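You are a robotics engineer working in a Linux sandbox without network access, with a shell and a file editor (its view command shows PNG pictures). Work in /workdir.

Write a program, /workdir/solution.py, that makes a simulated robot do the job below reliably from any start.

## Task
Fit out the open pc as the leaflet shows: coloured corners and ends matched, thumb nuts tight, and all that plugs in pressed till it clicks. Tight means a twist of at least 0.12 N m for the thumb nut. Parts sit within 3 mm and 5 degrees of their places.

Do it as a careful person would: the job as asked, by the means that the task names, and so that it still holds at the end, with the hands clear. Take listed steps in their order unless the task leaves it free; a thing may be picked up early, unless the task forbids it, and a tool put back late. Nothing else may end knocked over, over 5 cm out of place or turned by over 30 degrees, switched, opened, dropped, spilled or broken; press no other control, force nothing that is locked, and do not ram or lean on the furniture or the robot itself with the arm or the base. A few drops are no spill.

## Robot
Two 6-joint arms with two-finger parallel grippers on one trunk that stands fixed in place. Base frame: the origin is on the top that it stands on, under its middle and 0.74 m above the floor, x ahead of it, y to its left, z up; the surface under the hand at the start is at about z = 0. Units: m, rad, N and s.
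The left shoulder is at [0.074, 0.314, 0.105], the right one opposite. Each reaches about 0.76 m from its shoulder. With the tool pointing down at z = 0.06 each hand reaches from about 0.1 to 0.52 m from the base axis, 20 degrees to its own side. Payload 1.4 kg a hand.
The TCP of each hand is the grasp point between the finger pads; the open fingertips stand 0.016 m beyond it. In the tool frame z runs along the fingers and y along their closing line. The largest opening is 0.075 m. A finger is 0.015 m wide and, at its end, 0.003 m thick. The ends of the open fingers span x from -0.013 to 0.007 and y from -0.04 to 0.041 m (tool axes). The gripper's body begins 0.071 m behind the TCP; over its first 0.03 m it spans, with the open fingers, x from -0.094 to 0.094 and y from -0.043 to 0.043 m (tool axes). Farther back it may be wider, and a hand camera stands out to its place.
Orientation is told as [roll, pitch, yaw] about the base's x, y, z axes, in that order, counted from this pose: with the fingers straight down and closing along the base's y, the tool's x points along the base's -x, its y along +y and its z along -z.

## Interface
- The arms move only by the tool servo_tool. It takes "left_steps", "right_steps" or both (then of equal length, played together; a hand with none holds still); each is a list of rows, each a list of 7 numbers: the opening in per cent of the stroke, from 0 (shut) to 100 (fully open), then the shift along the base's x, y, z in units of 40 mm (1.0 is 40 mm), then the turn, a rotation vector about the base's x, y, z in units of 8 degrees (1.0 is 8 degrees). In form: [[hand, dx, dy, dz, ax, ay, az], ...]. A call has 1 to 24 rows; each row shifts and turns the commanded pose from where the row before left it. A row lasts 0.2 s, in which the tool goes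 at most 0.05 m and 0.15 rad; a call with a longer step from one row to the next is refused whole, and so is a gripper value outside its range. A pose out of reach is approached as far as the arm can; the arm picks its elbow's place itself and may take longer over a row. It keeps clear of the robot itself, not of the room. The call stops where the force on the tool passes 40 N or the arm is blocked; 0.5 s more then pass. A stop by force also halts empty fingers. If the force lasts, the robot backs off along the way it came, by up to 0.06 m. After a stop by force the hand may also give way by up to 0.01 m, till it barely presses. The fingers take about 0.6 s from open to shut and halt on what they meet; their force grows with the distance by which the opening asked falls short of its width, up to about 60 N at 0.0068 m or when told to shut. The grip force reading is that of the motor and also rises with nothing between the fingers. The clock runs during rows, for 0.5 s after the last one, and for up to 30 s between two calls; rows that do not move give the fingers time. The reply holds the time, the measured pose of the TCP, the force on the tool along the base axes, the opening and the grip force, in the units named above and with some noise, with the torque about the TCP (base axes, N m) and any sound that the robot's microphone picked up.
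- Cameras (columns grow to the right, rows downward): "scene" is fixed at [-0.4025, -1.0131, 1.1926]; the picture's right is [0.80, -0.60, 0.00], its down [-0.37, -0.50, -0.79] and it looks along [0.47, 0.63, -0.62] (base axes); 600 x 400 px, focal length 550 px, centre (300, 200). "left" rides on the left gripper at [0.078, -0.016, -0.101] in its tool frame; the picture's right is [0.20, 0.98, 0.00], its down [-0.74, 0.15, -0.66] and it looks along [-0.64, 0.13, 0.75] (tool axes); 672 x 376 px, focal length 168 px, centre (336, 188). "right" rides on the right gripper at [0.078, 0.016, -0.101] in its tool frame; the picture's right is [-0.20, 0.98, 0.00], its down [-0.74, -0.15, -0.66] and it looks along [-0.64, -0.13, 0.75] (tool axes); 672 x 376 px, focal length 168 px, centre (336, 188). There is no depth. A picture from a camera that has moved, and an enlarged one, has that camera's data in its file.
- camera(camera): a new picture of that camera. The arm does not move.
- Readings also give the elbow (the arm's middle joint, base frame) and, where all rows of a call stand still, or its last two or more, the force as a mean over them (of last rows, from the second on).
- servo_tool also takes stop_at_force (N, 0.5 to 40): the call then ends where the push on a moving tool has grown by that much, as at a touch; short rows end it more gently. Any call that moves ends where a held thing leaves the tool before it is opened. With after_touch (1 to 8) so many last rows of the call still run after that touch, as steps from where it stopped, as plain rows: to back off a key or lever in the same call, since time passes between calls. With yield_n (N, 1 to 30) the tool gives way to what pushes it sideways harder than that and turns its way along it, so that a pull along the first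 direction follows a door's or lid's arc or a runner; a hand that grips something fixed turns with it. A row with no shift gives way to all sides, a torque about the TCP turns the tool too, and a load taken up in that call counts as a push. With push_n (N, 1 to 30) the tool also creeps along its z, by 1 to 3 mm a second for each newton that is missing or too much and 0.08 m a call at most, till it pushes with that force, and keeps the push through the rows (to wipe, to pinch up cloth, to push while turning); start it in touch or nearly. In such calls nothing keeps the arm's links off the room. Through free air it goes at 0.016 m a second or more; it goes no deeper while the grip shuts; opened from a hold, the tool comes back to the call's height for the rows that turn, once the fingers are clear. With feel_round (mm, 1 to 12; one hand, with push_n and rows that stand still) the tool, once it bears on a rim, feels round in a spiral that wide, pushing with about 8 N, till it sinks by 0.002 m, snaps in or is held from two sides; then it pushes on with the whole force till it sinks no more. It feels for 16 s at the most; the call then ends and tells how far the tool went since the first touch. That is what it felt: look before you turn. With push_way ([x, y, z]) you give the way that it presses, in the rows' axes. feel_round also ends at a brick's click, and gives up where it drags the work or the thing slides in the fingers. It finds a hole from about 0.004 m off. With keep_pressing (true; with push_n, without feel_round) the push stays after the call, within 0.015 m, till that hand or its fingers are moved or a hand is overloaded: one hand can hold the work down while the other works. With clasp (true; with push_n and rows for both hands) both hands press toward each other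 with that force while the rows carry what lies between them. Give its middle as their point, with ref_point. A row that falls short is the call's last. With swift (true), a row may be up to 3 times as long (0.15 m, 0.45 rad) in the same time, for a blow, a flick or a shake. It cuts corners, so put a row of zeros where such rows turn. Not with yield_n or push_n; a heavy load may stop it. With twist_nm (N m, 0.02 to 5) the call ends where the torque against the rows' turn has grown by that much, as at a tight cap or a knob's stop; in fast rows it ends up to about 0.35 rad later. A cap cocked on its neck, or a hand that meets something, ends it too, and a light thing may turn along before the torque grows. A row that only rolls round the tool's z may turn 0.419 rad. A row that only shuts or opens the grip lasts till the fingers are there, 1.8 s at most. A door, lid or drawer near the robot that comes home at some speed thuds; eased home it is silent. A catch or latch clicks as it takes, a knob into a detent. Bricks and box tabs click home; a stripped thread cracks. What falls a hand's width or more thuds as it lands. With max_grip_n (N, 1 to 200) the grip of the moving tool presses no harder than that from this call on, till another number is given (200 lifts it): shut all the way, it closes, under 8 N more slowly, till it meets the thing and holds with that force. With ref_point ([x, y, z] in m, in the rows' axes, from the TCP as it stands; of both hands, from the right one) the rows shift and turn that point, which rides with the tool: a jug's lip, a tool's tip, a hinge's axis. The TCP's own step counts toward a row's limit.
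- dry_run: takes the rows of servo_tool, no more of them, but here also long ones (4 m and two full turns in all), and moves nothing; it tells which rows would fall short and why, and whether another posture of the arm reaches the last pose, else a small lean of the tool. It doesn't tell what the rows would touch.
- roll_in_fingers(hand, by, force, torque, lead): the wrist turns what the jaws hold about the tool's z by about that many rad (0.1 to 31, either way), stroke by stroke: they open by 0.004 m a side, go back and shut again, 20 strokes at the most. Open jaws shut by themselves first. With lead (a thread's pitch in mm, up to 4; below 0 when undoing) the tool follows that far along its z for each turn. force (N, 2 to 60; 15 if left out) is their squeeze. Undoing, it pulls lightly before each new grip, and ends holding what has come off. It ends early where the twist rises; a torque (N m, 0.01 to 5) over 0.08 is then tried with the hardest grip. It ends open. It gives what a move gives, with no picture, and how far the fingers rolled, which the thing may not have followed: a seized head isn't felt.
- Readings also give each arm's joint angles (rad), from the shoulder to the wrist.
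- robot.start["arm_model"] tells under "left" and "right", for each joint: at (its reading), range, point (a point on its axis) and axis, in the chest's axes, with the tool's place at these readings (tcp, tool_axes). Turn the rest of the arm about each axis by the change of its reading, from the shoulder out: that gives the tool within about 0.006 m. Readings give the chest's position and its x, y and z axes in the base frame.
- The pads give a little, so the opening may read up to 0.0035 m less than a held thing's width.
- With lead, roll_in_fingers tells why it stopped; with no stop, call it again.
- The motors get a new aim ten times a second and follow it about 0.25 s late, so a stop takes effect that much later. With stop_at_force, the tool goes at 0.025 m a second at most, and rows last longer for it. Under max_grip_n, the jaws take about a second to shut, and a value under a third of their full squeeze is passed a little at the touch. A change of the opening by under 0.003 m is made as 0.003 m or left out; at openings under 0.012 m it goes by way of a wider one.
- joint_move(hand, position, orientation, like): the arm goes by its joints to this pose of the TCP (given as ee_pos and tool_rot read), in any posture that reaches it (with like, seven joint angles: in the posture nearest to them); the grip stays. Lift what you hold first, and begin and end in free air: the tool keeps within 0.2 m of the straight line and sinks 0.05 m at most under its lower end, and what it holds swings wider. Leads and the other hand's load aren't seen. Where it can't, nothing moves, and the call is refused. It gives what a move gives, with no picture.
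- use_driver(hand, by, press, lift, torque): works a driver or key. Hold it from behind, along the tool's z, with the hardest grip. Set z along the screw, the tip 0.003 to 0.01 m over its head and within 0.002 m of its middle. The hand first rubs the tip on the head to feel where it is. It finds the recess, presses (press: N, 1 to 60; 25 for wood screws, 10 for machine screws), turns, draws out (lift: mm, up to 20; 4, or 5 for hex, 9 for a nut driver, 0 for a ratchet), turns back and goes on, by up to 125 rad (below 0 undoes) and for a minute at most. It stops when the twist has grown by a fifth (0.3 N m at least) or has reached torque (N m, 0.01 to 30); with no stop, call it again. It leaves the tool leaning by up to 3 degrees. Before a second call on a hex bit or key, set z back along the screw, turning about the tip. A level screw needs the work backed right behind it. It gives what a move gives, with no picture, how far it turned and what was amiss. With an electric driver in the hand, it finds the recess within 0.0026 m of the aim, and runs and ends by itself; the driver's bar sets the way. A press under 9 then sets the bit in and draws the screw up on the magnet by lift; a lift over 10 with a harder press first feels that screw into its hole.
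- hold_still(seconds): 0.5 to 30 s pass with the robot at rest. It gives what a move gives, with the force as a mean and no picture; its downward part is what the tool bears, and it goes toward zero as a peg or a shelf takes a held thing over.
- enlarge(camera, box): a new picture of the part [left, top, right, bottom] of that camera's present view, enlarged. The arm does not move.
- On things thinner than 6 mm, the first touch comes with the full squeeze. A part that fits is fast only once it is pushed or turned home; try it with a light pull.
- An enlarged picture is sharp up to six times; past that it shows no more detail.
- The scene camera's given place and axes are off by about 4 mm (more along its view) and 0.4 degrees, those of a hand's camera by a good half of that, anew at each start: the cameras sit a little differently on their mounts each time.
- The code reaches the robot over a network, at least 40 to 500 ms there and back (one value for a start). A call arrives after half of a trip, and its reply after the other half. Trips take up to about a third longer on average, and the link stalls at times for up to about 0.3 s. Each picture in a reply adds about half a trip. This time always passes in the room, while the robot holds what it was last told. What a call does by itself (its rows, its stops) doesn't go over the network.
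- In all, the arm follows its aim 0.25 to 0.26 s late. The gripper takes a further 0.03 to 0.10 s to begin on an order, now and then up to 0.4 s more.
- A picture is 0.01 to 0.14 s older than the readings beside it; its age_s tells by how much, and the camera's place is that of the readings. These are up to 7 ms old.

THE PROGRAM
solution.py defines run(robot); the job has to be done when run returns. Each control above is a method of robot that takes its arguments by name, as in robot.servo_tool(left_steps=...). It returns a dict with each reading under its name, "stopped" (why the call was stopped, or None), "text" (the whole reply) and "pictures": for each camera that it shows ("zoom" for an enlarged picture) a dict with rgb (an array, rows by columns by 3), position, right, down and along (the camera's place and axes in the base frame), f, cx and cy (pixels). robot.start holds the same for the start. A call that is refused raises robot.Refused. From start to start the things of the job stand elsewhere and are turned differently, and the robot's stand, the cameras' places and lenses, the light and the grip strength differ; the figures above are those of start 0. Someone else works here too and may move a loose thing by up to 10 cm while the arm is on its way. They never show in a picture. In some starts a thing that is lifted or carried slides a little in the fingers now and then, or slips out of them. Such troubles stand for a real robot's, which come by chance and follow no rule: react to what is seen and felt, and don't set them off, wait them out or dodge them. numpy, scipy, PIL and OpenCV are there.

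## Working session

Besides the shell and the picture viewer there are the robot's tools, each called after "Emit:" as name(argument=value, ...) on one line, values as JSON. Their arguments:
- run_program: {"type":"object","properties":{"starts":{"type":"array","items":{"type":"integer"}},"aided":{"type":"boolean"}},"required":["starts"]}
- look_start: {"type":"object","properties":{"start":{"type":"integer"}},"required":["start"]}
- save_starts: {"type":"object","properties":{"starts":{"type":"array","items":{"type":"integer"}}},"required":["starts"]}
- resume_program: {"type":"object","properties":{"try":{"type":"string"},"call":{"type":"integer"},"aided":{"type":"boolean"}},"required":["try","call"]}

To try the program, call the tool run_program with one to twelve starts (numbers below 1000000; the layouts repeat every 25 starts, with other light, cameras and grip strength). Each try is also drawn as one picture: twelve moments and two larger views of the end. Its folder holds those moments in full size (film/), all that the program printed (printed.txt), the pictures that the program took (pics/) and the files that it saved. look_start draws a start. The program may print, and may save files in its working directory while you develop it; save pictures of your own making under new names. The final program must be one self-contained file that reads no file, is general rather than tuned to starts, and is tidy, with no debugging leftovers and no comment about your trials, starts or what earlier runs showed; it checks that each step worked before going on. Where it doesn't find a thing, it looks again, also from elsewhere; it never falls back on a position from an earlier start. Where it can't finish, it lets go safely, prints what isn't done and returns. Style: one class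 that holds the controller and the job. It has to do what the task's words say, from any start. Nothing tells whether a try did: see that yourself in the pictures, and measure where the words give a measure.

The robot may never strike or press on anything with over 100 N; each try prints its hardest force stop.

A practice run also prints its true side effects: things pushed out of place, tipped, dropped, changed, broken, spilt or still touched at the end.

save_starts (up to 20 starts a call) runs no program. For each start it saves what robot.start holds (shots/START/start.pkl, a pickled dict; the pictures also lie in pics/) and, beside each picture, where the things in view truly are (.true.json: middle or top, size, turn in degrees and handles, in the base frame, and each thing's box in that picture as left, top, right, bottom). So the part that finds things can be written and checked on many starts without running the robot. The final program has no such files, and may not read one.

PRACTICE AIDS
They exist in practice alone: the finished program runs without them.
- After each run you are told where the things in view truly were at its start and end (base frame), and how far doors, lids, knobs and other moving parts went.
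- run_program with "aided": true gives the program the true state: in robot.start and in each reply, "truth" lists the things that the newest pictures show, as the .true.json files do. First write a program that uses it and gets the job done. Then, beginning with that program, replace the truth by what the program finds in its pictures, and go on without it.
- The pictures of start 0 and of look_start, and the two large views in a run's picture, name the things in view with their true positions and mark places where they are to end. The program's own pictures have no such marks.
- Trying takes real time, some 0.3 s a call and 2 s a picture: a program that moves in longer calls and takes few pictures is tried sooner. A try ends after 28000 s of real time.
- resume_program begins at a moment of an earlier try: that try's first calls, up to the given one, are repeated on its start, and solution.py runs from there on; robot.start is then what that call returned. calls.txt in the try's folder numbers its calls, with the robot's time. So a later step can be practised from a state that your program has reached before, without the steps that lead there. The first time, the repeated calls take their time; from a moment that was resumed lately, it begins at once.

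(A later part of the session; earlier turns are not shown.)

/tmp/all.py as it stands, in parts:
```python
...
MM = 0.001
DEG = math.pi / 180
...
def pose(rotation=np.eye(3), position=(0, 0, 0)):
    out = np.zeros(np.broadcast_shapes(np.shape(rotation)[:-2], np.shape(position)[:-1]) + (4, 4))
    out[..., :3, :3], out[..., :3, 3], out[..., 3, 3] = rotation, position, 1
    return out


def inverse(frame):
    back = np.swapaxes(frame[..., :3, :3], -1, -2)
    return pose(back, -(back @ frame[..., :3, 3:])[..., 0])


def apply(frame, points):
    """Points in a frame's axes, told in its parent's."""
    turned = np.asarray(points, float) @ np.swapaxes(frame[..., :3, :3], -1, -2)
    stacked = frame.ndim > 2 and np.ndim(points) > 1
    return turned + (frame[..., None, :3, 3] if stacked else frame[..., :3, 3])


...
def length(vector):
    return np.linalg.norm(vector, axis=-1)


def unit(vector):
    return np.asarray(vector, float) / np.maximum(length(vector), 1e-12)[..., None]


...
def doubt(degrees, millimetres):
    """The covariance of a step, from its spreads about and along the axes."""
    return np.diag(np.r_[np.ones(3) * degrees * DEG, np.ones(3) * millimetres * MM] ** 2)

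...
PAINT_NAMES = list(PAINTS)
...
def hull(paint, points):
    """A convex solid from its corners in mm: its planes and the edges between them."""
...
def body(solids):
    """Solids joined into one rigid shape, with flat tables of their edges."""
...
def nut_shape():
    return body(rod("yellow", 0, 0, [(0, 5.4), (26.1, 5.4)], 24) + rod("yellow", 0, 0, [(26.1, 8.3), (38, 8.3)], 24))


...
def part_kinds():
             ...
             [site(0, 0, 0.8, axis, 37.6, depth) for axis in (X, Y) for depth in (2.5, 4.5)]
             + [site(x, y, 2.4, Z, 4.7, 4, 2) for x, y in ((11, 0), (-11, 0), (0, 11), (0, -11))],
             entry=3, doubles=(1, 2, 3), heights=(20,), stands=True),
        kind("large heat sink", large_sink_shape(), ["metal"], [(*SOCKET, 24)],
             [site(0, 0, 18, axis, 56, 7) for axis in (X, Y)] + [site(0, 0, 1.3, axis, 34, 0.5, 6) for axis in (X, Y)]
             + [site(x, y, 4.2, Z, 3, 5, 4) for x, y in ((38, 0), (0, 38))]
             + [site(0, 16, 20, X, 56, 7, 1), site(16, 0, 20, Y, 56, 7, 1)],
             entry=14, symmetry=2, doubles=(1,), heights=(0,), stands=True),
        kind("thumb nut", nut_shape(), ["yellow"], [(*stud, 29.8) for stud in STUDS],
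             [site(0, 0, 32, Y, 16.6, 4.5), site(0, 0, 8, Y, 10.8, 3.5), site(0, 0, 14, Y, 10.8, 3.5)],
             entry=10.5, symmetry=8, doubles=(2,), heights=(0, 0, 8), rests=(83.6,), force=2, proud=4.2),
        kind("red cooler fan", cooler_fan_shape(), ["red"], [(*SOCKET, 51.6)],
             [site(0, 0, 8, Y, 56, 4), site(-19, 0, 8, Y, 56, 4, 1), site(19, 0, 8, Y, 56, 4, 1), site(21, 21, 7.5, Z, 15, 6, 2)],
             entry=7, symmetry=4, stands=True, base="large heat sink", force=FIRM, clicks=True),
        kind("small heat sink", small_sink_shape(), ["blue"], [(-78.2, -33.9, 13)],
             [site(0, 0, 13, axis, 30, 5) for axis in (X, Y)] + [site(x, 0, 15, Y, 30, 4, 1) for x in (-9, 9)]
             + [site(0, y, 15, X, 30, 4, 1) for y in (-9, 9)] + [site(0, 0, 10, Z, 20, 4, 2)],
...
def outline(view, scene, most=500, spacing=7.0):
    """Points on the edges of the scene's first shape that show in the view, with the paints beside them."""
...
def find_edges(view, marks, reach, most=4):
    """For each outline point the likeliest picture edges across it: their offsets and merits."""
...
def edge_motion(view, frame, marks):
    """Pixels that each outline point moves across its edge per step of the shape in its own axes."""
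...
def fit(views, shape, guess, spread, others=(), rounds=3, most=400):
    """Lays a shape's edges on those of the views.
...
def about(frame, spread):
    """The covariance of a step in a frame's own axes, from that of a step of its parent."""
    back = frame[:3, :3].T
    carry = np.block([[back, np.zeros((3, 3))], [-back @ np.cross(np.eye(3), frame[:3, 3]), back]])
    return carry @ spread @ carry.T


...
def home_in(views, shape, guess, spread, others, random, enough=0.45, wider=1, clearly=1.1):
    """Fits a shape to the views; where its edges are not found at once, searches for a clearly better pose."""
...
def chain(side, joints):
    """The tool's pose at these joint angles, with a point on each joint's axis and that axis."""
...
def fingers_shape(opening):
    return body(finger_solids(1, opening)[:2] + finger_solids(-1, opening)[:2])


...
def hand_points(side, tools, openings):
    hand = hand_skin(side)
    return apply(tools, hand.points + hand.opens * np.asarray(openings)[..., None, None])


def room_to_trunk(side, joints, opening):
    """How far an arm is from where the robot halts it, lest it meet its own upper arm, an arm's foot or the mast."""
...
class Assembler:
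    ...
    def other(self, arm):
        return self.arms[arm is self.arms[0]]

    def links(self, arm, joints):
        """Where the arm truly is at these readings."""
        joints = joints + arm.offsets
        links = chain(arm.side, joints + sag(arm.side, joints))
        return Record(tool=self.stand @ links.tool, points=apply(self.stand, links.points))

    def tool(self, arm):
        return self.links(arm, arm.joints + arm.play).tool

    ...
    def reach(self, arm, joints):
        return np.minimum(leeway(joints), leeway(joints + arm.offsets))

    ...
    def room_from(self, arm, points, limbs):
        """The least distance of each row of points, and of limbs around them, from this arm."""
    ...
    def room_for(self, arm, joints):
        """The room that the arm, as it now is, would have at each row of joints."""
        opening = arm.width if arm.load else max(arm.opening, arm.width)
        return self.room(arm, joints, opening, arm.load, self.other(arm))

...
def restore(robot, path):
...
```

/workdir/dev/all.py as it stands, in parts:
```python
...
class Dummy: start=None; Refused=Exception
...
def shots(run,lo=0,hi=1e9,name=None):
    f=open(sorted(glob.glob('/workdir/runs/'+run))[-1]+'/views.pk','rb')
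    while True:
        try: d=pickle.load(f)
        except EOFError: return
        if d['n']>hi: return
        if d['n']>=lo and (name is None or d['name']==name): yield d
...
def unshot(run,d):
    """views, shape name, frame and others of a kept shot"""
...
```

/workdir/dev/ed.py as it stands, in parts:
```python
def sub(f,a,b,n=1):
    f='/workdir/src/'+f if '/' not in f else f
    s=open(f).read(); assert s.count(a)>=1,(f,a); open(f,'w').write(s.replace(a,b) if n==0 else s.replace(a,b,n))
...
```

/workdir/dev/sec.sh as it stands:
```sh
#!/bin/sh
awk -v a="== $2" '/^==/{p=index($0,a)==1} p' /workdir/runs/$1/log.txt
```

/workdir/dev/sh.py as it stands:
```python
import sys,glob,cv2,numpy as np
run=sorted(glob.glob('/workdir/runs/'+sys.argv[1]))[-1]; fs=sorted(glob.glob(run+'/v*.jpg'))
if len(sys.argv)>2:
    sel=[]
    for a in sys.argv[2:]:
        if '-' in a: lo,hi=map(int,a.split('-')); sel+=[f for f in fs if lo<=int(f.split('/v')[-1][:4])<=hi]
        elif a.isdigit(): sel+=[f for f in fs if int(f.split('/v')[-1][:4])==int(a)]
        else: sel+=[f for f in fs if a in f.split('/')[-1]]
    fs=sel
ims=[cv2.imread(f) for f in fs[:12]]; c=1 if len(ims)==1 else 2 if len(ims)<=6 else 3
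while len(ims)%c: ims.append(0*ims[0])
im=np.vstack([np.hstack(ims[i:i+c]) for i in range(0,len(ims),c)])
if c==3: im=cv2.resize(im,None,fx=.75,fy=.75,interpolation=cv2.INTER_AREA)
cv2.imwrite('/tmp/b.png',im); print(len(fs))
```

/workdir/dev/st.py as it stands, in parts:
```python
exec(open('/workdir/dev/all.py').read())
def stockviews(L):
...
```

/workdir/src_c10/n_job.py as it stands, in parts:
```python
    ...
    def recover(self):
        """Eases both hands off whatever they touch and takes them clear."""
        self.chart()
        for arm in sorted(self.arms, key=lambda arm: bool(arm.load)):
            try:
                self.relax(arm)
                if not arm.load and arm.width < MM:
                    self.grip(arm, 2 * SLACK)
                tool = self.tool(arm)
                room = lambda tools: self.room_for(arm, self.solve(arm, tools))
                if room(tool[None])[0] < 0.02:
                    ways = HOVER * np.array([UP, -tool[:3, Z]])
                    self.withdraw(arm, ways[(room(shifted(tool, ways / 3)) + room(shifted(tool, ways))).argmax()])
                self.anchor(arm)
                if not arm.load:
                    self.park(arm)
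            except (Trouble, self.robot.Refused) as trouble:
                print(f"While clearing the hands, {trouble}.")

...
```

```bash
cd /workdir; grep -n "def room_between" -A22 src/e_arm.py; grep -n "def grips_of" -A32 src/*.py | cut -d- -f3- | cut -c1-170; python3 dev/sh.py 042_start20 655-673
```

```text
225:def room_between(first, second):
226-    """The room between two hands on a part, for each of the first grips and each of the second."""
227-    hand = hand_skin(1)
228-    room = np.full((len(first), len(second)), np.inf)
229-    for stride, slack in ((9, 0), (1, 0), (1, 2 * SLACK)):
230-        pairs = np.argwhere(room > 0)
231-        for i, j in (batch.T for batch in np.array_split(pairs, len(pairs) // (100 * stride) + 1)):
232-            points = hand.points[::stride] + hand.opens[::stride] * (second.width[j, None, None] + slack)
233-            apart = room_to_hand(apply(inverse(first.pose[i]) @ second.pose[j], points), first.width[i, None] + slack)
234-            room[i, j] = np.minimum(room[i, j], (apart - hand.room[::stride]).min(-1))
235-    return room
src/e_arm.py:182:def grips_of(shape, sites, turns):
    """The ways to hold a part: the tool's pose in the part's axes and the width between the fingers."""
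    points = skin(shape.solids, 3 * MM)
    grips = []
    for place in sites:
        along = spin(place.axis, np.arange(0, 360, 7.5) * DEG)[..., (place.axis + 1) % 3]
        for across in np.outer([1, -1], np.eye(3)[place.axis]):
            tools = pose(axes_from(along, across), place.point + along * (place.depth - TIP))
            room = np.minimum(*[room_to_hand(apply(inverse(tools), points), place.width + spare) for spare in (2 * MM, 2 * SLACK)])
            grips += [(tool, place.width, place.cost) for tool in tools[room.min(-1) > 0]]
    return as_grips([(turn @ tool, *rest) for turn in turns for tool, *rest in grips])


def as_grips(rows):
    """Grips from rows of pose, width and cost; each also gets the pose and the opening in which the fingers close."""
    fields = [("pose", float, (4, 4)), ("width", float), ("cost", float), ("approach", float, (4, 4)), ("opening", float)]
    return np.array([(*row, row[0], min(row[1] + 2 * SLACK, STROKE)) for row in rows], fields).view(np.recarray)


def fingertips(openings):
    """The corners of the fingertips in the tool's axes."""
    return np.array(SIGNS) @ np.eye(3)[:2] * np.stack(np.broadcast_arrays(0.006, np.divide(openings, 2), 0), -1)[..., None, :] + TIP * UP


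def hand_points(side, tools, openings):
    hand = hand_skin(side)
    return apply(tools, hand.points + hand.opens * np.asarray(openings)[..., None, None])


def room_to_trunk(side, joints, opening):
    """How far an arm is from where the robot halts it, lest it meet its own upper arm, an arm's foot or the mast."""
    links, hand = chain(side, joints), hand_skin(side)
    chosen = np.nonzero(hand.points[:, Z] < MM)[0][::3]
4
```

View /tmp/b.png

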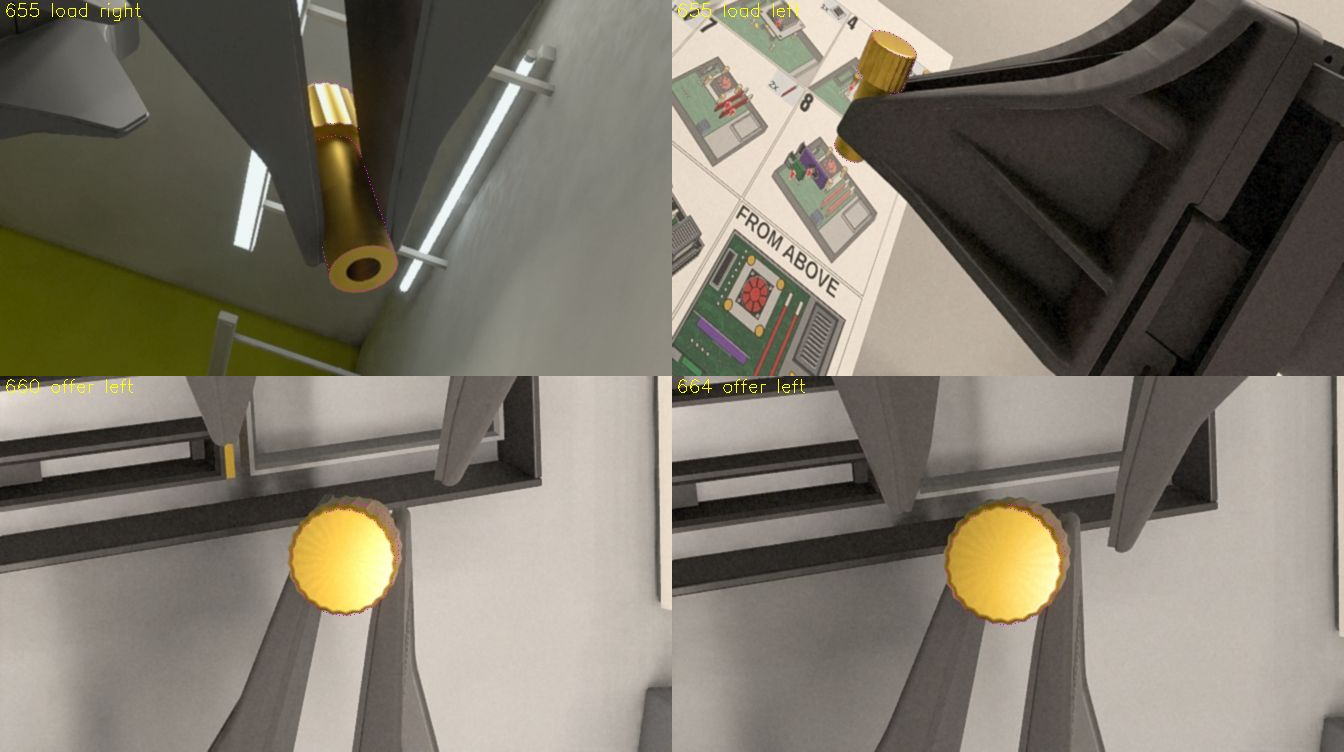

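```bash
cd /workdir; grep -A4 "def nut_shape" src/c_models.py; grep -E "^def |^    \"\"\"" src/b_solids.py | cut -c1-150; cat > /tmp/a3.py <<'E'
exec(open('/workdir/dev/all.py').read())
import inspect
data=[]
for r in (21,32,35,44,20):
    run='042_start%d'%r
    for d in shots(run,200,900):
        if d['shape']=='thumb nut' and d['name'] in('seated','load') and len(d['views'])==2 and len(data)<200:
            V,O=unshot(run,d); data.append((V,O,d['frame'],d['name']))
data=data[::3]; print(len(data))
pickle.dump([( [dict((k,v) for k,v in vars(x).items() if k not in('arm','own')) for x in V],f,n) for V,O,f,n in data],open('/tmp/nutv.pk','wb'))
# residual per edge class: outward offset in mm
shape=nut_shape(); R={}
for V,O,f,n in data:
    s=fit(V,shape,f,doubt(1,1),O,3)
    for v in V:
        T=inverse(v.pose); m=outline(v,[(a,T@b) for a,b in [(shape,s.pose),*v.own,*O]],500,4)
        if len(m.edge)<6: continue
        off,mer=find_edges(v,m,6,3); k=mer.argmax(1); off=off[np.arange(len(k)),k]; mer=mer.max(1)
        mo=edge_motion(v,T@s.pose,m)[:,3:]
        rad=unit(m.local*[1,1,0]); g=(mo*rad).sum(1); gz=mo[:,2]
        for p,o,q,a,b,w in zip(m.local,off,mer,g,gz,length(mo)):
            if q>.4:
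                key=(int(round(p[2]*1e3/4)*4),round(float(np.hypot(*p[:2])*1e3)))
                if abs(a)>.9*w: R.setdefault(key+('r',),[]).append(o/a*1e3)
                elif abs(b)>.7*w: R.setdefault(key+('z',),[]).append(o/b*1e3)
for k in sorted(R):
    if len(R[k])>25: print(k,len(R[k]),'%.2f'%np.median(R[k]))
E
python3 /tmp/a3.py
```

```text
def nut_shape():
    return body(rod("yellow", 0, 0, [(0, 5.4), (26.1, 5.4)], 24) + rod("yellow", 0, 0, [(26.1, 8.3), (38, 8.3)], 24))


def cooler_fan_shape():
def hull(paint, points):
    """A convex solid from its corners in mm: its planes and the edges between them."""
def box(paint, xs, ys, zs):
def rod(paint, x, y, rings, sides=16, axis=2):
    """A round solid through (x, y) from rings of (height, radius), along z or another axis."""
def prism(paint, corners, zs):
def walls(paint, xs, ys, zs, thick):
    """An open frame with these outer bounds."""
def skin(solids, spacing):
    """Points spread over the solids' faces, about this far apart."""
def body(solids):
    """Solids joined into one rigid shape, with flat tables of their edges."""
33
(0, 5, 'r') 157 0.01
(0, 5, 'z') 105 0.07
(4, 5, 'r') 75 -0.00
(8, 5, 'r') 89 0.01
(12, 5, 'r') 99 0.04
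(16, 5, 'r') 96 0.03
(20, 5, 'r') 92 0.03
(24, 5, 'r') 34 0.03
(28, 8, 'r') 166 0.03
(28, 8, 'z') 57 0.08
(32, 8, 'r') 117 0.09
(36, 8, 'r') 230 -0.10
(36, 8, 'z') 317 -0.01
(40, 8, 'r') 142 -0.13
(40, 8, 'z') 288 -0.02
```

```bash
cd /workdir; python3 - <<'E'
exec(open('/workdir/dev/ed.py').read())
sub('c_models.py','[(26.1, 8.3), (38, 8.3)]','[(26.1, 8.35), (38, 8.15)]')
E
sed -n '/^def hull/,/^def box/p;/^def body/,$p' src/b_solids.py; grep -A8 "def fingers_shape" src/*.py | cut -d- -f2- | cut -c1-160; cat > /tmp/a4.py <<'E'
exec(open('/workdir/dev/all.py').read())
def joined(shape,frame,other):
    return body(shape.solids+[x for s in other.solids for x in hull(PAINT_NAMES[s.paint],apply(frame,s.points)/MM)])
rnd=np.random.default_rng(0)
for r in (20,22,27,43,21):
    run='042_start%d'%r; last=None; first=False
    for d in shots(run):
        if d['name']=='load' and len(d['views'])==2: last=d; first=True
        if d['name']=='offer' and first:
            first=False
            V,O=unshot(run,d); a=CUR[0]; v=V[0]; giver=a.other(v.arm)
            shape={k.name:k.shape for k in a.kinds}[d['shape']]
            lp=inverse(last['views'][0]['tool'])@last['frame']; frame=a.tool(giver)@lp
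            spread=about(pose(position=-shape.middle),doubt(0.6,3))
            s1=home_in([v],shape,frame,spread,[],rnd,0.3)
            t=time.process_time(); both=joined(shape,inverse(lp),fingers_shape(round(giver.width,4))); v.own.pop(1)
            s2=home_in([v],both,frame,spread,[],rnd,0.3)
            cam=lambda f:(apply(inverse(v.pose)@f,shape.middle)-apply(inverse(v.pose)@frame,shape.middle))*1e3
            print(r,d['n'],d['shape'][:8],'%.2f'%s1.found,cam(s1.pose),'%.2f'%s2.found,cam(s2.pose),'diff',cam(s2.pose)-cam(s1.pose),'%.1fs'%(time.process_time()-t))
E
python3 /tmp/a4.py
```

```text
def hull(paint, points):
    """A convex solid from its corners in mm: its planes and the edges between them."""
    points = np.asarray(points, float) * MM
    found = ConvexHull(points)
    planes, face = [], []
    for equation in found.equations:
        same = [i for i, p in enumerate(planes) if p[:3] @ equation[:3] > 1 - 1e-7]
        face.append(same[0] if same else len(planes))
        if not same:
            planes.append(equation)
    edges = [(*np.delete(found.simplices[i], k), face[i], face[j])
             for i, near in enumerate(found.neighbors) for k, j in enumerate(near)
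             if i < j and face[i] != face[j]]
    return Record(paint=PAINT_NAMES.index(paint), points=points, planes=np.array(planes),
                  edges=np.array(edges))


def box(paint, xs, ys, zs):
def body(solids):
    """Solids joined into one rigid shape, with flat tables of their edges."""
    points = np.concatenate([s.points for s in solids])
    low, high = points.min(0), points.max(0)
    bulk = [hull("any", points / MM)]
    return Record(
        solids=solids, low=low, high=high, middle=(low + high) / 2, foot=points[points[:, Z] < low[Z] + 7 * MM] * [1, 1, 0],
        templates={}, bulk=bulk, skin=skin(bulk, max(6 * MM, length(high - low) / 16)),
        ends=np.concatenate([s.points[s.edges[:, :2]] for s in solids]),
        normals=np.concatenate([s.planes[s.edges[:, 2:], :3] for s in solids]),
        owner=np.concatenate([np.full(len(s.edges), i) for i, s in enumerate(solids)]),
        corners=np.array([list(itertools.product(*zip(s.points.min(0), s.points.max(0))))
                          for s in solids]))

src/e_arm.py:def fingers_shape(opening):
    return body(finger_solids(1, opening)[:2] + finger_solids(-1, opening)[:2])


def palm_solids(side):
    """The gripper's body, its motor, and the camera on its stalk."""
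    y = -18 * side
    stalk = [(x, v + dv, z + dz) for x, v, z in ((-20, 0, -130), (80, y, -116)) for dv, dz in 7 * np.array(SIGNS)]
    return (box("finger", (-94, 7), (-43, 43), (-101, -71)) + rod("finger", -44, 0, [(-200, 32), (-101, 32)], 8)Traceback (most recent call last):
  File "/tmp/a4.py", line 16, in <module>
    t=time.process_time(); both=joined(shape,inverse(lp),fingers_shape(round(giver.width,4))); v.own.pop(1)
                                ~~~~~~^^^^^^^^^^^^^^^^^^^^^^^^^^^^^^^^^^^^^^^^^^^^^^^^^^^^^^^
  File "/tmp/a4.py", line 3, in joined
    return body(shape.solids+[x for s in other.solids for x in hull(PAINT_NAMES[s.paint],apply(frame,s.points)/MM)])
                                                               ~~~~^^^^^^^^^^^^^^^^^^^^^^^^^^^^^^^^^^^^^^^^^^^^^^^
TypeError: 'types.SimpleNamespace' object is not iterable
```

```bash
cd /workdir; sed -i 's/\[x for s in other.solids for x in hull(PAINT_NAMES\[s.paint\],apply(frame,s.points)\/MM)\]/[hull(PAINT_NAMES[s.paint],apply(frame,s.points)\/MM) for s in other.solids]/' /tmp/a4.py; python3 /tmp/a4.py
```

```text
20 276 thumb nu 0.42 [1.6 0.  0.9] 0.41 [1.7 0.  0.8] diff [ 0.1 -0.  -0.1] 0.1s
20 536 thumb nu 0.34 [ 2.2 -0.3 -1. ] 0.42 [ 2.1 -0.2 -1.4] diff [-0.2  0.1 -0.4] 0.1s
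20 660 thumb nu 0.42 [-1.4  0.5  2.6] 0.45 [-1.1  1.7 -2.1] diff [ 0.3  1.2 -4.7] 0.1s
20 1082 memory m 0.28 [3.4 0.7 1.3] 0.40 [ 3.5  1.2 -0.2] diff [ 0.1  0.5 -1.5] 0.0s
20 1104 memory m 0.66 [-0.2  2.7  1. ] 0.64 [-0.2  2.7  1. ] diff [-0.  -0.1 -0. ] 0.0s
20 1188 memory m 0.54 [-2.4  2.5  2.4] 0.60 [-2.4  2.5  2.5] diff [-0.  0.  0.] 0.0s
20 1212 memory m 0.61 [-2.2  0.4  2. ] 0.54 [-2.3  0.4  2.2] diff [-0.1  0.   0.2] 0.0s
20 1330 network  0.54 [ 0.7 -1.2 -1.3] 0.52 [ 0.8 -1.8  0.6] diff [ 0.1 -0.6  1.9] 0.1s
20 1355 network  0.46 [-3.4  5.2  1.6] 0.46 [-4.  -0.7 -0.9] diff [-0.6 -6.  -2.5] 0.1s
20 1444 graphics 0.53 [-0.7  1.8  0.2] 0.49 [-0.8  1.7  0.6] diff [-0.  -0.1  0.5] 0.1s
20 1474 graphics 0.32 [ 1.6  3.4 -2.9] 0.38 [ 1.6  3.4 -2.9] diff [ 0.  0. -0.] 0.0s
20 1552 disk dri 0.71 [ 2.  -1.4  5.5] 0.63 [ 1.8 -1.5  5.6] diff [-0.2 -0.1  0.1] 0.0s
20 1577 disk dri 0.77 [-1.1  2.7 -0.3] 0.76 [-1.   2.7 -0.2] diff [ 0.1 -0.   0.1] 0.0s
20 1652 disk dri 0.72 [ 2.7 -0.2 -1.6] 0.62 [ 2.8 -0.3 -1.6] diff [ 0.  -0.1 -0.1] 0.0s
20 1680 disk dri 0.69 [2.4 0.2 0.1] 0.62 [ 2.1  0.4 -0.3] diff [-0.2  0.2 -0.4] 0.0s
22 348 thumb nu 0.47 [-0.7  0.6 -1.3] 0.49 [-0.6  0.7 -1.7] diff [ 0.1  0.1 -0.4] 0.1s
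22 730 thumb nu 0.47 [ 0.3 -0.3  2.8] 0.49 [ 0.3  1.4 -2.5] diff [ 0.1  1.7 -5.2] 0.1s
22 1240 network  0.48 [ 0.2 -1.6  0.3] 0.51 [-0.  -1.7  0.5] diff [-0.2 -0.   0.2] 0.1s
22 1263 network  0.48 [ 1.   0.2 -1.3] 0.43 [ 0.7 -0.2  2.1] diff [-0.3 -0.4  3.4] 0.0s
22 1342 graphics 0.47 [-1.5  1.3  3.6] 0.42 [-1.4  1.5  2.9] diff [ 0.1  0.2 -0.7] 0.1s
22 1367 graphics 0.55 [ 0.3 -1.7  1.9] 0.57 [ 0.4 -1.6  1.4] diff [ 0.   0.1 -0.5] 0.0s
27 461 thumb nu 0.29 [ 3.8 -0.1 -1.3] 0.29 [ 4.1  0.6 -2. ] diff [ 0.4  0.7 -0.7] 0.3s
27 948 thumb nu 0.46 [ 0.9  1.7 -0. ] 0.43 [0.9 1.6 1. ] diff [-0.  -0.1  1. ] 0.1s
27 1129 thumb nu 0.54 [0.1 1.4 4.1] 0.40 [ 0.1  2.3 -0.1] diff [-0.   0.9 -4.2] 0.1s
27 1883 network  0.58 [ 0.9 -0.1  0.2] 0.50 [ 0.8 -0.4  1. ] diff [-0.1 -0.3  0.7] 0.1s
27 2329 graphics 0.46 [-0.7  2.5 -1.2] 0.43 [-0.4  2.5 -1.8] diff [ 0.2  0.  -0.6] 0.1s
27 2353 graphics 0.41 [ 0.3 -1.3  0.3] 0.42 [ 0.1 -1.2  0.2] diff [-0.2  0.1 -0.1] 0.1s
43 366 thumb nu 0.43 [-2.4 -2.5 -3.2] 0.37 [-2.4 -3.1 -0.5] diff [ 0.1 -0.6  2.7] 0.1s
43 387 thumb nu 0.42 [-1.8  3.8  3.4] 0.48 [-1.8  3.4  6.1] diff [-0.  -0.4  2.7] 0.1s
43 523 thumb nu 0.35 [-2.3 -9.2  0.9] 0.55 [-2.  -7.5 -3.2] diff [ 0.3  1.7 -4. ] 0.1s
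43 584 thumb nu 0.41 [ 6.7 -4.7 -0.6] 0.47 [ 6.7 -4.9 -0.1] diff [-0.  -0.1  0.5] 0.1s
43 741 thumb nu 0.33 [ 7.2 -1.   5. ] 0.35 [ 6.2  4.4 -3.2] diff [-1.   5.4 -8.2] 0.1s
43 891 red cool 0.65 [ 5.8 -7.1  5.3] 0.69 [ 5.8 -7.1  5.4] diff [ 0.1 -0.   0.1] 0.1s
43 1344 small he 0.21 [-0.8  1.9  8.3] 0.35 [-1.2  2.2  7.4] diff [-0.4  0.3 -0.9] 0.1s
43 1808 memory m 0.49 [-8.1  0.8  4.4] 0.54 [-8.1  1.5  4.4] diff [-0.   0.7  0. ] 0.1s
43 1830 memory m 0.67 [-3.9  2.6  0.6] 0.61 [-3.9  2.4  0.8] diff [ 0.  -0.2  0.2] 0.0s
43 1905 memory m 0.39 [ 6.7 -2.9  0.9] 0.42 [ 6.8 -1.6 -3.1] diff [ 0.1  1.2 -4. ] 0.0s
43 1934 memory m 0.59 [-6.5  2.3 -2.4] 0.46 [-5.4 -1.7 -1.4] diff [ 1.1 -4.   1.1] 0.0s
43 2397 graphics 0.53 [ 5.1 -2.2  2.4] 0.51 [ 4.9 -2.6  3. ] diff [-0.1 -0.4  0.5] 0.1s
21 366 thumb nu 0.37 [ 0.   0.2 -0.6] 0.39 [ 0.1  0.2 -1.3] diff [ 0.   0.  -0.7] 0.1s
21 518 thumb nu 0.25 [ 0.2 -0.2 -2.6] 0.39 [ 0.1  0.9 -6. ] diff [-0.2  1.2 -3.4] 0.1s
21 656 thumb nu 0.43 [ 0.5 -1.  -3.4] 0.47 [ 0.4 -1.1 -1.9] diff [-0.  -0.2  1.4] 0.1s
21 676 thumb nu 0.52 [ 0.3 -0.2 -0.2] 0.49 [ 0.3 -0.2 -0.4] diff [-0.  -0.  -0.2] 0.1s
21 1313 network  0.54 [-0.2 -1.3 -0.9] 0.54 [-0.3 -1.6 -0.2] diff [-0.  -0.4  0.7] 0.1s
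```

```bash
cd /workdir; for r in 20 22 23 27 30 36; do grep -B3 -E "^(Trying|While).*(out of reach|farther)" runs/042_start$r/log.txt | grep -v register | sed 's/thumb nut //; s/  */ /g; s/Trying again: the//; s/out of reach, approached as far as/OOR/; s/While clearing the hands/WC/' | cut -c1-125 | sed "s/^/$r /" ; done | grep -v -- "--" | head -70
```

```text
20 [362] stroke 4 w 15.3 tq -10.0 F [ 0.3 -0.5 0.6] [-1.9 3.2 -1.8] [-0.3 0.6 1.4] tight
20 [364] tightened: left -0.4 stops 2
20 [367] anchored [ 0.1 -0. 0. -0.4 -0.4 0.1] F [0.7 2.3 0.1]
20  right arm was held up (right hand OOR the arm can).
22 [1533] load disk drive views 2 found 0.63 width 9.0 [ 0. -0.1 0.1 0. -0.2 -0.4]
22 [1557] touch [-0. -0.1 0. -0.2 -0.1 14.5] F [-1.8 2.1 14. ] 
22 Trying again: row 16 steps farther than a row can; nothing moved.
22 [1613] load power supply views 1 found 0.68 width 49.9 [-0. -0. 0. -0.4 -0.3 -0.6]
22 [1613] plan power supply holds [1] ends [0.5 0.9] cost 1.0 right insert
22 [1619] anchored [-0.1 0. -0.1 0.7 0.3 -0.3] F [-3.9 -0.5 -2.6]
22  left arm was held up (left hand OOR the arm can).
23 [264] anchored [0. 0. 0. 0. 0. 0.] F [ 0. 0. -1.3]
23 [267] anchored [-0. -0. 0.1 0.2 -0. 0.1] F [-0.7 0.9 0.5]
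23 [269] anchored [-0.1 0. 0.1 0.3 0. 0.3] F [ 0.4 -0.5 -0.9]
23 WC, the right arm was held up (right hand OOR the arm can).
23 [404] plan holds [0, 4] ends [0.4 1.1] cost 6.4 right hand_over
23 [404] plan holds [19, 4] ends [0.4 1.1] cost 6.3 right hand_over
23 [411] anchored [-0. 0.1 0. 0.4 0.1 -0. ] F [0.3 0.4 0.2]
23  right arm was held up (right hand OOR the arm can).
23 [423] plan holds [0, 4] ends [0.5 1.2] cost 6.7 right hand_over
23 [423] plan holds [18, 4] ends [0.5 1.1] cost 5.4 right hand_over
23 The right arm stays as it is: it found no way there; nothing moved.
23  right arm was held up (right hand OOR the arm can).
23 [429] anchored [0. 0. 0. 0. 0. 0.] F [ 0.2 -0.4 -0.4]
23 The right arm stays as it is: it found no way there; nothing moved.
23 WC, the right arm was held up (right hand OOR the arm can).
27 [312] look_for 6 [560. 142.8 25.4] up [-1. 0. 0.1] merit 0.17
27 [333] look_for 6 [560. 142.8 25.4] up [-1. 0. 0.1] merit 0.17
27 [342] anchored [-0.1 0. 0.3 -0.5 0.6 0.2] F [ 0.3 0.4 -0.9]
27  left arm was held up (left hand OOR the arm can).
27 [960] load views 1 found 0.50 width 15.4 [-0. -0.6 0. -0.1 0.1 0.1]
27 [960] plan holds [1] ends [0.9 1.5] cost 2.1 right insert
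27 [966] anchored [-0.1 -0. 0. -0.1 0.2 -0.2] F [ 0.1 -0.1 -0.4]
27  left arm was held up (left hand OOR the arm can).
27 [1433] look_for 4 nothing
27 [1457] look_for 6 nothing
27 [1470] anchored [-0.2 0.2 -0. 0.5 0.7 -0.6] F [ 0.7 2.7 -1.6]
27  left arm was held up (left hand OOR the arm can).
27 [1491] look_for 4 nothing
27 [1512] look_for 6 nothing
27 [1525] anchored [-0. 0.1 0.2 -0.9 0.9 -0.2] F [ 1.2 -3.9 2.4]
27  left arm was held up (left hand OOR the arm can).
30 [316] load views 1 found 0.65 width 15.4 [-0.2 11.4 0.2 -2.9 0.8 7.2]
30 [316] plan holds [1] ends [0.5 1. ] cost 0.7 left insert
30 [322] anchored [-0. -0. -0. 0.3 0.5 0.1] F [1.2 2.8 0.8]
30  right arm was held up (right hand OOR the arm can).
36 [1575] load memory module views 2 found 0.46 width 6.0 [-0.4 -5.3 -0.3 -0.4 0.1 0.2]
36 [1575] seen [ 1.1 -4.9 -0.1 1.2 4. 12.3] height 18.1 peck [0. 0.]
36 [1586] anchored [-0.6 -0.3 -0.2 0.1 2.4 -0.9] F [6.9 2.5 0.9]
36  left arm was held up (left hand OOR the arm can).
```

```bash
cd /workdir; cat > /tmp/a5.py <<'E'
exec(open('/workdir/dev/all.py').read())
np.set_printoptions(precision=2)
for r,n,name in ((20,367,'right'),(22,1619,'left'),(23,411,'right'),(23,425,'right'),(27,342,'left'),(27,966,'left'),(27,1470,'left'),(27,1525,'left'),(30,322,'right'),(36,1586,'left')):
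    fs=sorted(glob.glob('/workdir/runs/042_start%d/state_*trouble.pkl'%r)); f=min(fs,key=lambda f:abs(int(f[-16:-12])-n))
    a=restore(Dummy(),f); arm=a.arms[name=='right']; o=a.other(arm); j=arm.joints[None]
    L=a.links(arm,j); pts=hand_points(arm.side,L.tool,arm.width)
    _, upper, elbow, pitch, wrist, _ = np.moveaxis(L.points[..., None, :], -3, 0)
    limbs = np.concatenate([elbow + k * (pitch - elbow) for k in np.linspace(0, 1, 6)] + [wrist], -2)
    print(r,f[-16:-12],name,arm.joints,'off',arm.offsets/DEG,'reach %.2f'%a.reach(arm,arm.joints),'trunk %.0f'%(room_to_trunk(arm.side,j,arm.width)[0]*1e3),'other %.0f'%(a.room_from(o,pts,limbs)[0]*1e3),'room %.0f'%(a.room_for(arm,j)[0]*1e3),'tool',L.tool[0,:3,3]*1e3)
E
python3 /tmp/a5.py; sed -n '/^def room_to_trunk/,/^def room_between/p;/^def leeway/,/^def /p' src/e_arm.py; grep -n "LIMITS\|RANGE" src/e_arm.py | head -3; sed -n '/def survey/,/def find_pc/p' src/h_calib.py
```

```text
20 0367 right [1.15 0.64 1.08 0.65 2.21 1.09] off [-0.91  1.3  -0.72 -0.01 -0.43 -0.75] reach 0.62 trunk 97 other 45 room 45 tool [362.89 194.58 153.52]
22 1619 left [ 0.13  0.07  1.5   1.24  0.95 -1.32] off [-1.22  0.68  0.26  0.06 -3.26  2.08] reach 0.29 trunk 172 other 48 room 48 tool [392.17 192.42 204.1 ]
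23 0411 right [ 1.9  -0.14  2.31  1.27  2.03 -0.99] off [-0.5   1.16 -0.22 -0.85 -0.93  2.43] reach 0.26 trunk 35 other 244 room 19 tool [ 113.75 -136.7    83.95]
23 0427 right [ 1.96 -0.13  2.32  1.24  2.1  -0.86] off [-0.5   1.16 -0.22 -0.85 -0.93  2.43] reach 0.30 trunk 30 other 249 room 16 tool [ 109.44 -133.46   83.35]
27 0342 left [1.41 0.65 0.63 1.4  1.68 1.35] off [-0.67  0.63  0.68 -2.1   0.01  1.42] reach 0.14 trunk 57 other 2 room -1 tool [ 118.01 -201.91  219.15]
27 0966 left [ 0.04  0.23  1.4   1.19  0.85 -0.93] off [-0.67  0.63  0.68 -2.1   0.01  1.42] reach 0.35 trunk 177 other 50 room 50 tool [433.67 204.01 190.78]
27 1470 left [ 1.47  0.56  0.82  1.2   1.37 -0.26] off [-0.67  0.63  0.68 -2.1   0.01  1.42] reach 0.33 trunk 66 other 2 room 2 tool [  88.83 -185.73  207.41]
27 1525 left [1.42 0.52 1.01 0.95 1.59 1.31] off [-0.67  0.63  0.68 -2.1   0.01  1.42] reach 0.56 trunk 54 other -4 room -5 tool [ 107.76 -238.24  207.5 ]
30 0322 right [1.13 0.71 0.91 0.88 2.27 0.13] off [ 0.38  1.35  0.1   0.11  0.81 -1.76] reach 0.46 trunk 95 other 40 room 40 tool [372.88 134.32 159.91]
36 1586 left [-0.14  0.73  1.18  1.53  1.59 -0.1 ] off [-0.16  0.55 -0.27  0.15  1.24 -2.44] reach 0.00 trunk 63 other 49 room 7 tool [389.09 359.88  61.44]
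def leeway(joints):
    """How far the joints are from their nearest limit."""
    return np.minimum(joints - JOINT_LOW, JOINT_HIGH - joints).min(-1)


def read_pose(reply, hand):
def room_to_trunk(side, joints, opening):
    """How far an arm is from where the robot halts it, lest it meet its own upper arm, an arm's foot or the mast."""
    links, hand = chain(side, joints), hand_skin(side)
    chosen = np.nonzero(hand.points[:, Z] < MM)[0][::3]
    points = apply(links.tool, hand.points[chosen] + hand.opens[chosen] * np.max(opening))
    room = room_along(links.points[..., 1:2, :], links.points[..., 2:3, :], points) - 0.049
    room = np.minimum(room, room_along(np.array([0.034, 0, 0]), np.array([-0.26, 0, 0.6]), points) - 0.041)
    points = np.abs(np.abs(points) * [0, 1, 0] + points * [1, 0, 1] - shoulder(1) * [1, 1, 0])
    room = np.minimum(room, room_along(0 * UP, 0.11 * UP, points) - 0.062)
    room = np.minimum(room, length(np.maximum(points - [0.007, 0.076, 0.044], 0)) - 0.039)
    room += 0.013 * (hand.points[chosen, X] > 0.02)
    return np.minimum(room.min(-1), length(links.points[..., 2, :2]) - 0.085) - 0.009


def room_between(first, second):
    def survey(self, places, stops):
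        """Pictures that show these places on the table from several sides."""
        options = []
        for arm in self.arms:
            joints = self.viewpoints(arm, self.random.choice(places, 3000), (0.22, 0.42))[:250]
            options += [(arm, q) for q in joints[self.room(arm, joints, arm.opening, arm.load) > 0.03]]
        eyes = np.array([self.links(arm, joints).tool @ arm.mount for arm, joints in options])
        lens = self.arms[0].lens
        local = apply(inverse(eyes), places)
        pixels = project(lens, local) / lens.size
        framed = (np.abs(pixels[..., 0] - 0.5) < 0.45) & (np.abs(pixels[..., 1] - 0.22) < 0.2)
        sight = eyes[:, None, :3, 3] - places
        worth = framed * np.minimum(1, 0.3 * unit(sight)[..., Z] / np.maximum(local[..., Z], 0.1))
        known = relief(self.scene(), 0 * self.ground)
        for share in (0.1, 0.2, 0.35, 0.5):
            worth *= room_over(known, places + share * sight) >= 0
        need, chosen = np.ones(len(places)), []
        for _ in range(stops):
            best = int(np.argmax(worth @ need))
            chosen.append(options[best])
            need *= 1 - 0.7 * worth[best]
            worth *= np.minimum(1, length(eyes[:, :3, 3] - eyes[best, :3, 3]) / 0.12)[:, None]
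        views = []
        for arm in self.arms:
            goals = [joints for owner, joints in chosen if owner is arm]
            if goals:
                self.park(self.other(arm))
                views += [view for _ in self.tour(arm, goals) for view in self.panorama(arm)]
        return views

    def tour(self, arm, goals):
        """Visits these joint angles, the nearest first, and pauses at each that can be reached."""
        while goals:
            waypoints = self.route(arm, goals.pop(np.abs(np.array(goals) - arm.joints).max(1).argmin()))
            if waypoints:
                self.glide(arm, waypoints, rest=2)
                yield

    def find_pc(self, views, former=None):
```

```bash
cd /workdir; cat > /tmp/a5.py <<'E'
exec(open('/workdir/dev/all.py').read())
np.set_printoptions(precision=0)
def bones(side,j):
    L=chain(side,j); P=np.r_[L.points[1:5],[apply(L.tool,[-0.044,0,-0.1])],[L.tool[:3,3]]]
    return [np.linspace(a,b,25) for a,b in zip(P,P[1:])]
def table(jl,jr): return np.array([[length(a[:,None]-b).min() for b in bones(-1,jr)] for a in bones(1,jl)])*1e3
for r,n,name in ((20,367,'right'),(22,1619,'left'),(27,342,'left'),(27,966,'left'),(27,1470,'left'),(27,1525,'left'),(30,322,'right')):
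    fs=sorted(glob.glob('/workdir/runs/042_start%d/state_*trouble.pkl'%r)); f=min(fs,key=lambda f:abs(int(f[-16:-12])-n))
    a=restore(Dummy(),f); T=table(a.arms[0].joints,a.arms[1].joints); print(r,n,*T[1:,1:])
# closest seen without halt
M=[]
for r in (20,21,22,32,35,44,43):
    for d in shots('042_start%d'%r):
        if d['name'] in('load','seated','offer'): M.append(table(d['arms'][0]['joints'],d['arms'][1]['joints'])[1:,1:])
print(len(M),*np.min(M,0)); print(*np.percentile(M,2,axis=0))
E
python3 /tmp/a5.py; grep -n "OOR\|out of reach" runs/042_start20/calls.txt | head -3 | cut -c1-300
```

```text
20 367 [195. 155. 154. 156.] [289. 240. 191. 170.] [292. 240. 189. 136.] [313. 252. 193. 116.]
22 1619 [238. 238. 266. 313.] [213. 212. 221. 257.] [171. 162. 163. 192.] [169. 137. 126. 126.]
27 342 [215. 286. 310. 343.] [178. 270. 277. 299.] [172. 262. 262. 268.] [170. 262. 261. 238.]
27 966 [247. 247. 258. 297.] [235. 224. 224. 249.] [197. 170. 170. 186.] [193. 143. 123. 122.]
27 1470 [206. 295. 319. 352.] [161. 273. 281. 304.] [133. 264. 264. 273.] [133. 264. 264. 264.]
27 1525 [207. 295. 310. 338.] [172. 270. 272. 287.] [165. 251. 249. 248.] [162. 250. 243. 208.]
30 322 [199. 160. 158. 158.] [291. 244. 200. 183.] [317. 257. 198. 144.] [324. 260. 195. 105.]
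831 [169. 160. 142. 120.] [169. 203. 146. 115.] [172. 171. 150. 112.] [161. 139. 120.  38.]
[231. 201. 175. 159.] [234. 227. 178. 136.] [199. 191. 180. 121.] [193. 153. 135.  52.]
```

```bash
cd /workdir; h(){ echo "-- $1 $2"; sh dev/sec.sh 042_start$1 $2 | grep -vE "   press|anchored|register|plan" | sed 's/memory module //; s/disk drive //; s/  */ /g; s/\[ /[/g' | cut -c1-100 | sed -n "$3"; }; h 36 6.0 1,44p;
```

```text
-- 36 6.0
== 6.0 memory module
[1454] inspect found 0.60 look 0.45 [-0.1 0.4 -0.2 -0.4 -1. -0.7] at [232.8 624.4 10.3] rivals 0.32 
[1464] load views 1 found 0.65 width 6.0 [0.2 -0.3 0.1 -0. -0. -0.6]
[1472] load views 2 found 0.64 width 6.0 [-0.9 -0.4 0.3 -0.1 -0.1 -0.8]
[1476] offer found 0.45 [0.4 -0.3 0.2 1.9 2.2 0.9]
[1480] offer found 0.37 [-0. -0.2 -0. 0.7 0.1 -0.2]
[1488] load views 1 found 0.39 width 6.0 [-0. 0.2 -0. 0.3 0.1 0.2]
[1495] load views 2 found 0.44 width 6.0 [-0.1 -0.6 -0.2 0.5 0.2 -0.7]
[1499] offer found 0.65 [0.1 0.3 -0.1 1.9 -1.7 -1.8]
[1503] offer found 0.59 [-0.3 0. 0.1 0. 0.1 0. ]
[1512] load views 1 found 0.49 width 6.0 [0.1 1.4 -0.1 0.3 0.1 -0.7]
[1519] load views 2 found 0.43 width 6.0 [0.2 -1.2 0. 0.4 -0.1 -2. ]
[1528] load views 2 found 0.40 width 6.0 [-0.2 -0.2 -0.1 -0. 0.1 0.1]
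[1536] touch [0.6 0.2 -0.1 -0.8 2.3 10.9] F [1.4 3.5 22.4] 
[1538] load views 2 found 0.42 width 6.0 [-0.7 -5.1 -0.1 -0.3 0.1 0.2]
[1538] seen [1.4 -5. 0.1 1.9 3.5 12.5] height 18.4 peck [0. 0.]
[1548] touch [0.6 0.1 0.1 -0.6 3.1 13.1] F [-1.6 3.9 17.9] 
[1550] load views 2 found 0.44 width 6.0 [-0.4 -5.1 0.1 -0.3 0. 0.3]
[1550] seen [0.9 -4.9 0.1 1.1 3.9 12.1] height 17.9 peck [0. 0.]
[1560] touch [0.7 -0.2 -0.1 0.2 3.4 14. ] F [-2.1 3.3 15.8] 
[1562] load views 2 found 0.45 width 6.0 [0. -3.2 -0.1 -0.3 0. 0.1]
[1562] seen [0.7 -3.4 0. 2.2 4. 13.9] height 17.9 peck [0. 0.]
[1573] touch [0.7 0.3 -0.3 -1.3 4.1 12.8] F [0. 5.7 17.5] 
[1575] load views 2 found 0.46 width 6.0 [-0.4 -5.3 -0.3 -0.4 0.1 0.2]
[1575] seen [1.1 -4.9 -0.1 1.2 4. 12.3] height 18.1 peck [0. 0.]
Trying again: the left arm was held up (left hand out of reach, approached as far as the arm can).
[1598] load views 2 found 0.76 width 6.0 [1. -0.9 0.1 -1. 0.5 0.1]
[1601] offer found 0.63 [-0.4 0.4 -0.4 1.3 1.1 0.3]
[1605] offer found 0.43 [0.2 -0. 0.2 -0.7 0.2 0.3]
[1614] load views 1 found 0.53 width 6.0 [1.2 -3.8 0.1 2. 1.1 9.8]
[1621] load views 2 found 0.69 width 6.0 [-0.5 2.7 -1. -1.2 -0.5 -12.4]
[1630] load views 2 found 0.67 width 6.0 [-0.6 0.4 0.5 0.4 -0.3 -0.6]
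Trying again: there is no clear way for the left arm.
[1643] load views 2 found 0.51 width 6.0 [-0.2 0.5 1. 0.1 -0.2 -1.2]
[1647] offer found 0.61 [-0.4 -0.5 -0.3 3.2 -2.7 0.7]
[1651] offer found 0.59 [-0.5 -0.3 -0.3 -0.8 -0.4 -1.2]
[1660] load views 1 found 0.67 width 6.0 [0.5 0.7 -0.3 -1. 0.8 3.1]
[1667] load views 2 found 0.45 width 6.0 [-0.4 -0. 0.3 0.4 -0.9 -3.8]
[1676] load views 2 found 0.47 width 6.0 [-0.1 -0.3 0.1 -0. -0.1 -0.1]
[1684] touch [0.3 -0. 0.2 -0.5 1.4 12.3] F [-5.2 3.5 19.2] 
[1686] load views 2 found 0.42 width 6.0 [0.1 -3.3 -0.1 -0.3 -0. 0.2]
[1686] seen [0.3 -3.5 0.3 1.3 2.5 13.8] height 17.8 peck [0. 0.]
[1696] touch [0.5 -0.9 -0.1 7.5 3. 15.8] F [-0.4 2.2 14.2] 
[1697] PC MOVED [0. 0. -0.4 -3.1 -2.9 0. ]
```

```bash
cd /workdir; python3 dev/sh.py 042_start36 1538; sh dev/sec.sh 042_start36 9.1 | grep -vE "   press|anchored|register" | sed 's/memory module //; s/disk drive //; s/  */ /g; s/\[ /[/g' | cut -c1-100 | tail -5; sh dev/sec.sh 042_start21 6.0 | grep -E "touch|seen|pressed" | cut -c1-110
```

```text
3
[2412] offer found 0.74 [-0.1 0.2 0.1 -0.4 0.2 0.5]
FAILED Budget('calls')
[2425] load views 1 found 0.59 width 8.8 [0.1 0. 0. 0.2 0.5 0.2]
audit pct 50 90 99 [2.6 18.7 48.8 0.5 3.3 10.8]
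RESULT 0.0:40 1.0:55 2.0:95 2.1:CAP 2.2:135 2.3:CAP 3.0:49 4.0:38 5.0:53 6.0:CAP 6.1:141 7.0:96 8.0:
[999] touch [-0.  -0.1  0.   0.3 -0.1  4.8] F [-0.1  0.9  7.8] 
[1001]   seen [-0.1 -0.2  0.1  0.8  0.   5.5] height 5.7 peck [0. 0.]
[1024] touch [-0.1 -0.1 -0.   0.2 -0.1  5.3] F [-2.8  1.4  8.4] 
[1026]   seen [-0.1 -0.2  0.1  0.5  0.2  5.4] height 5.7 peck [0. 0.]
[1031] pressed 31 F [ 0.8  0.9 26.5] click
```

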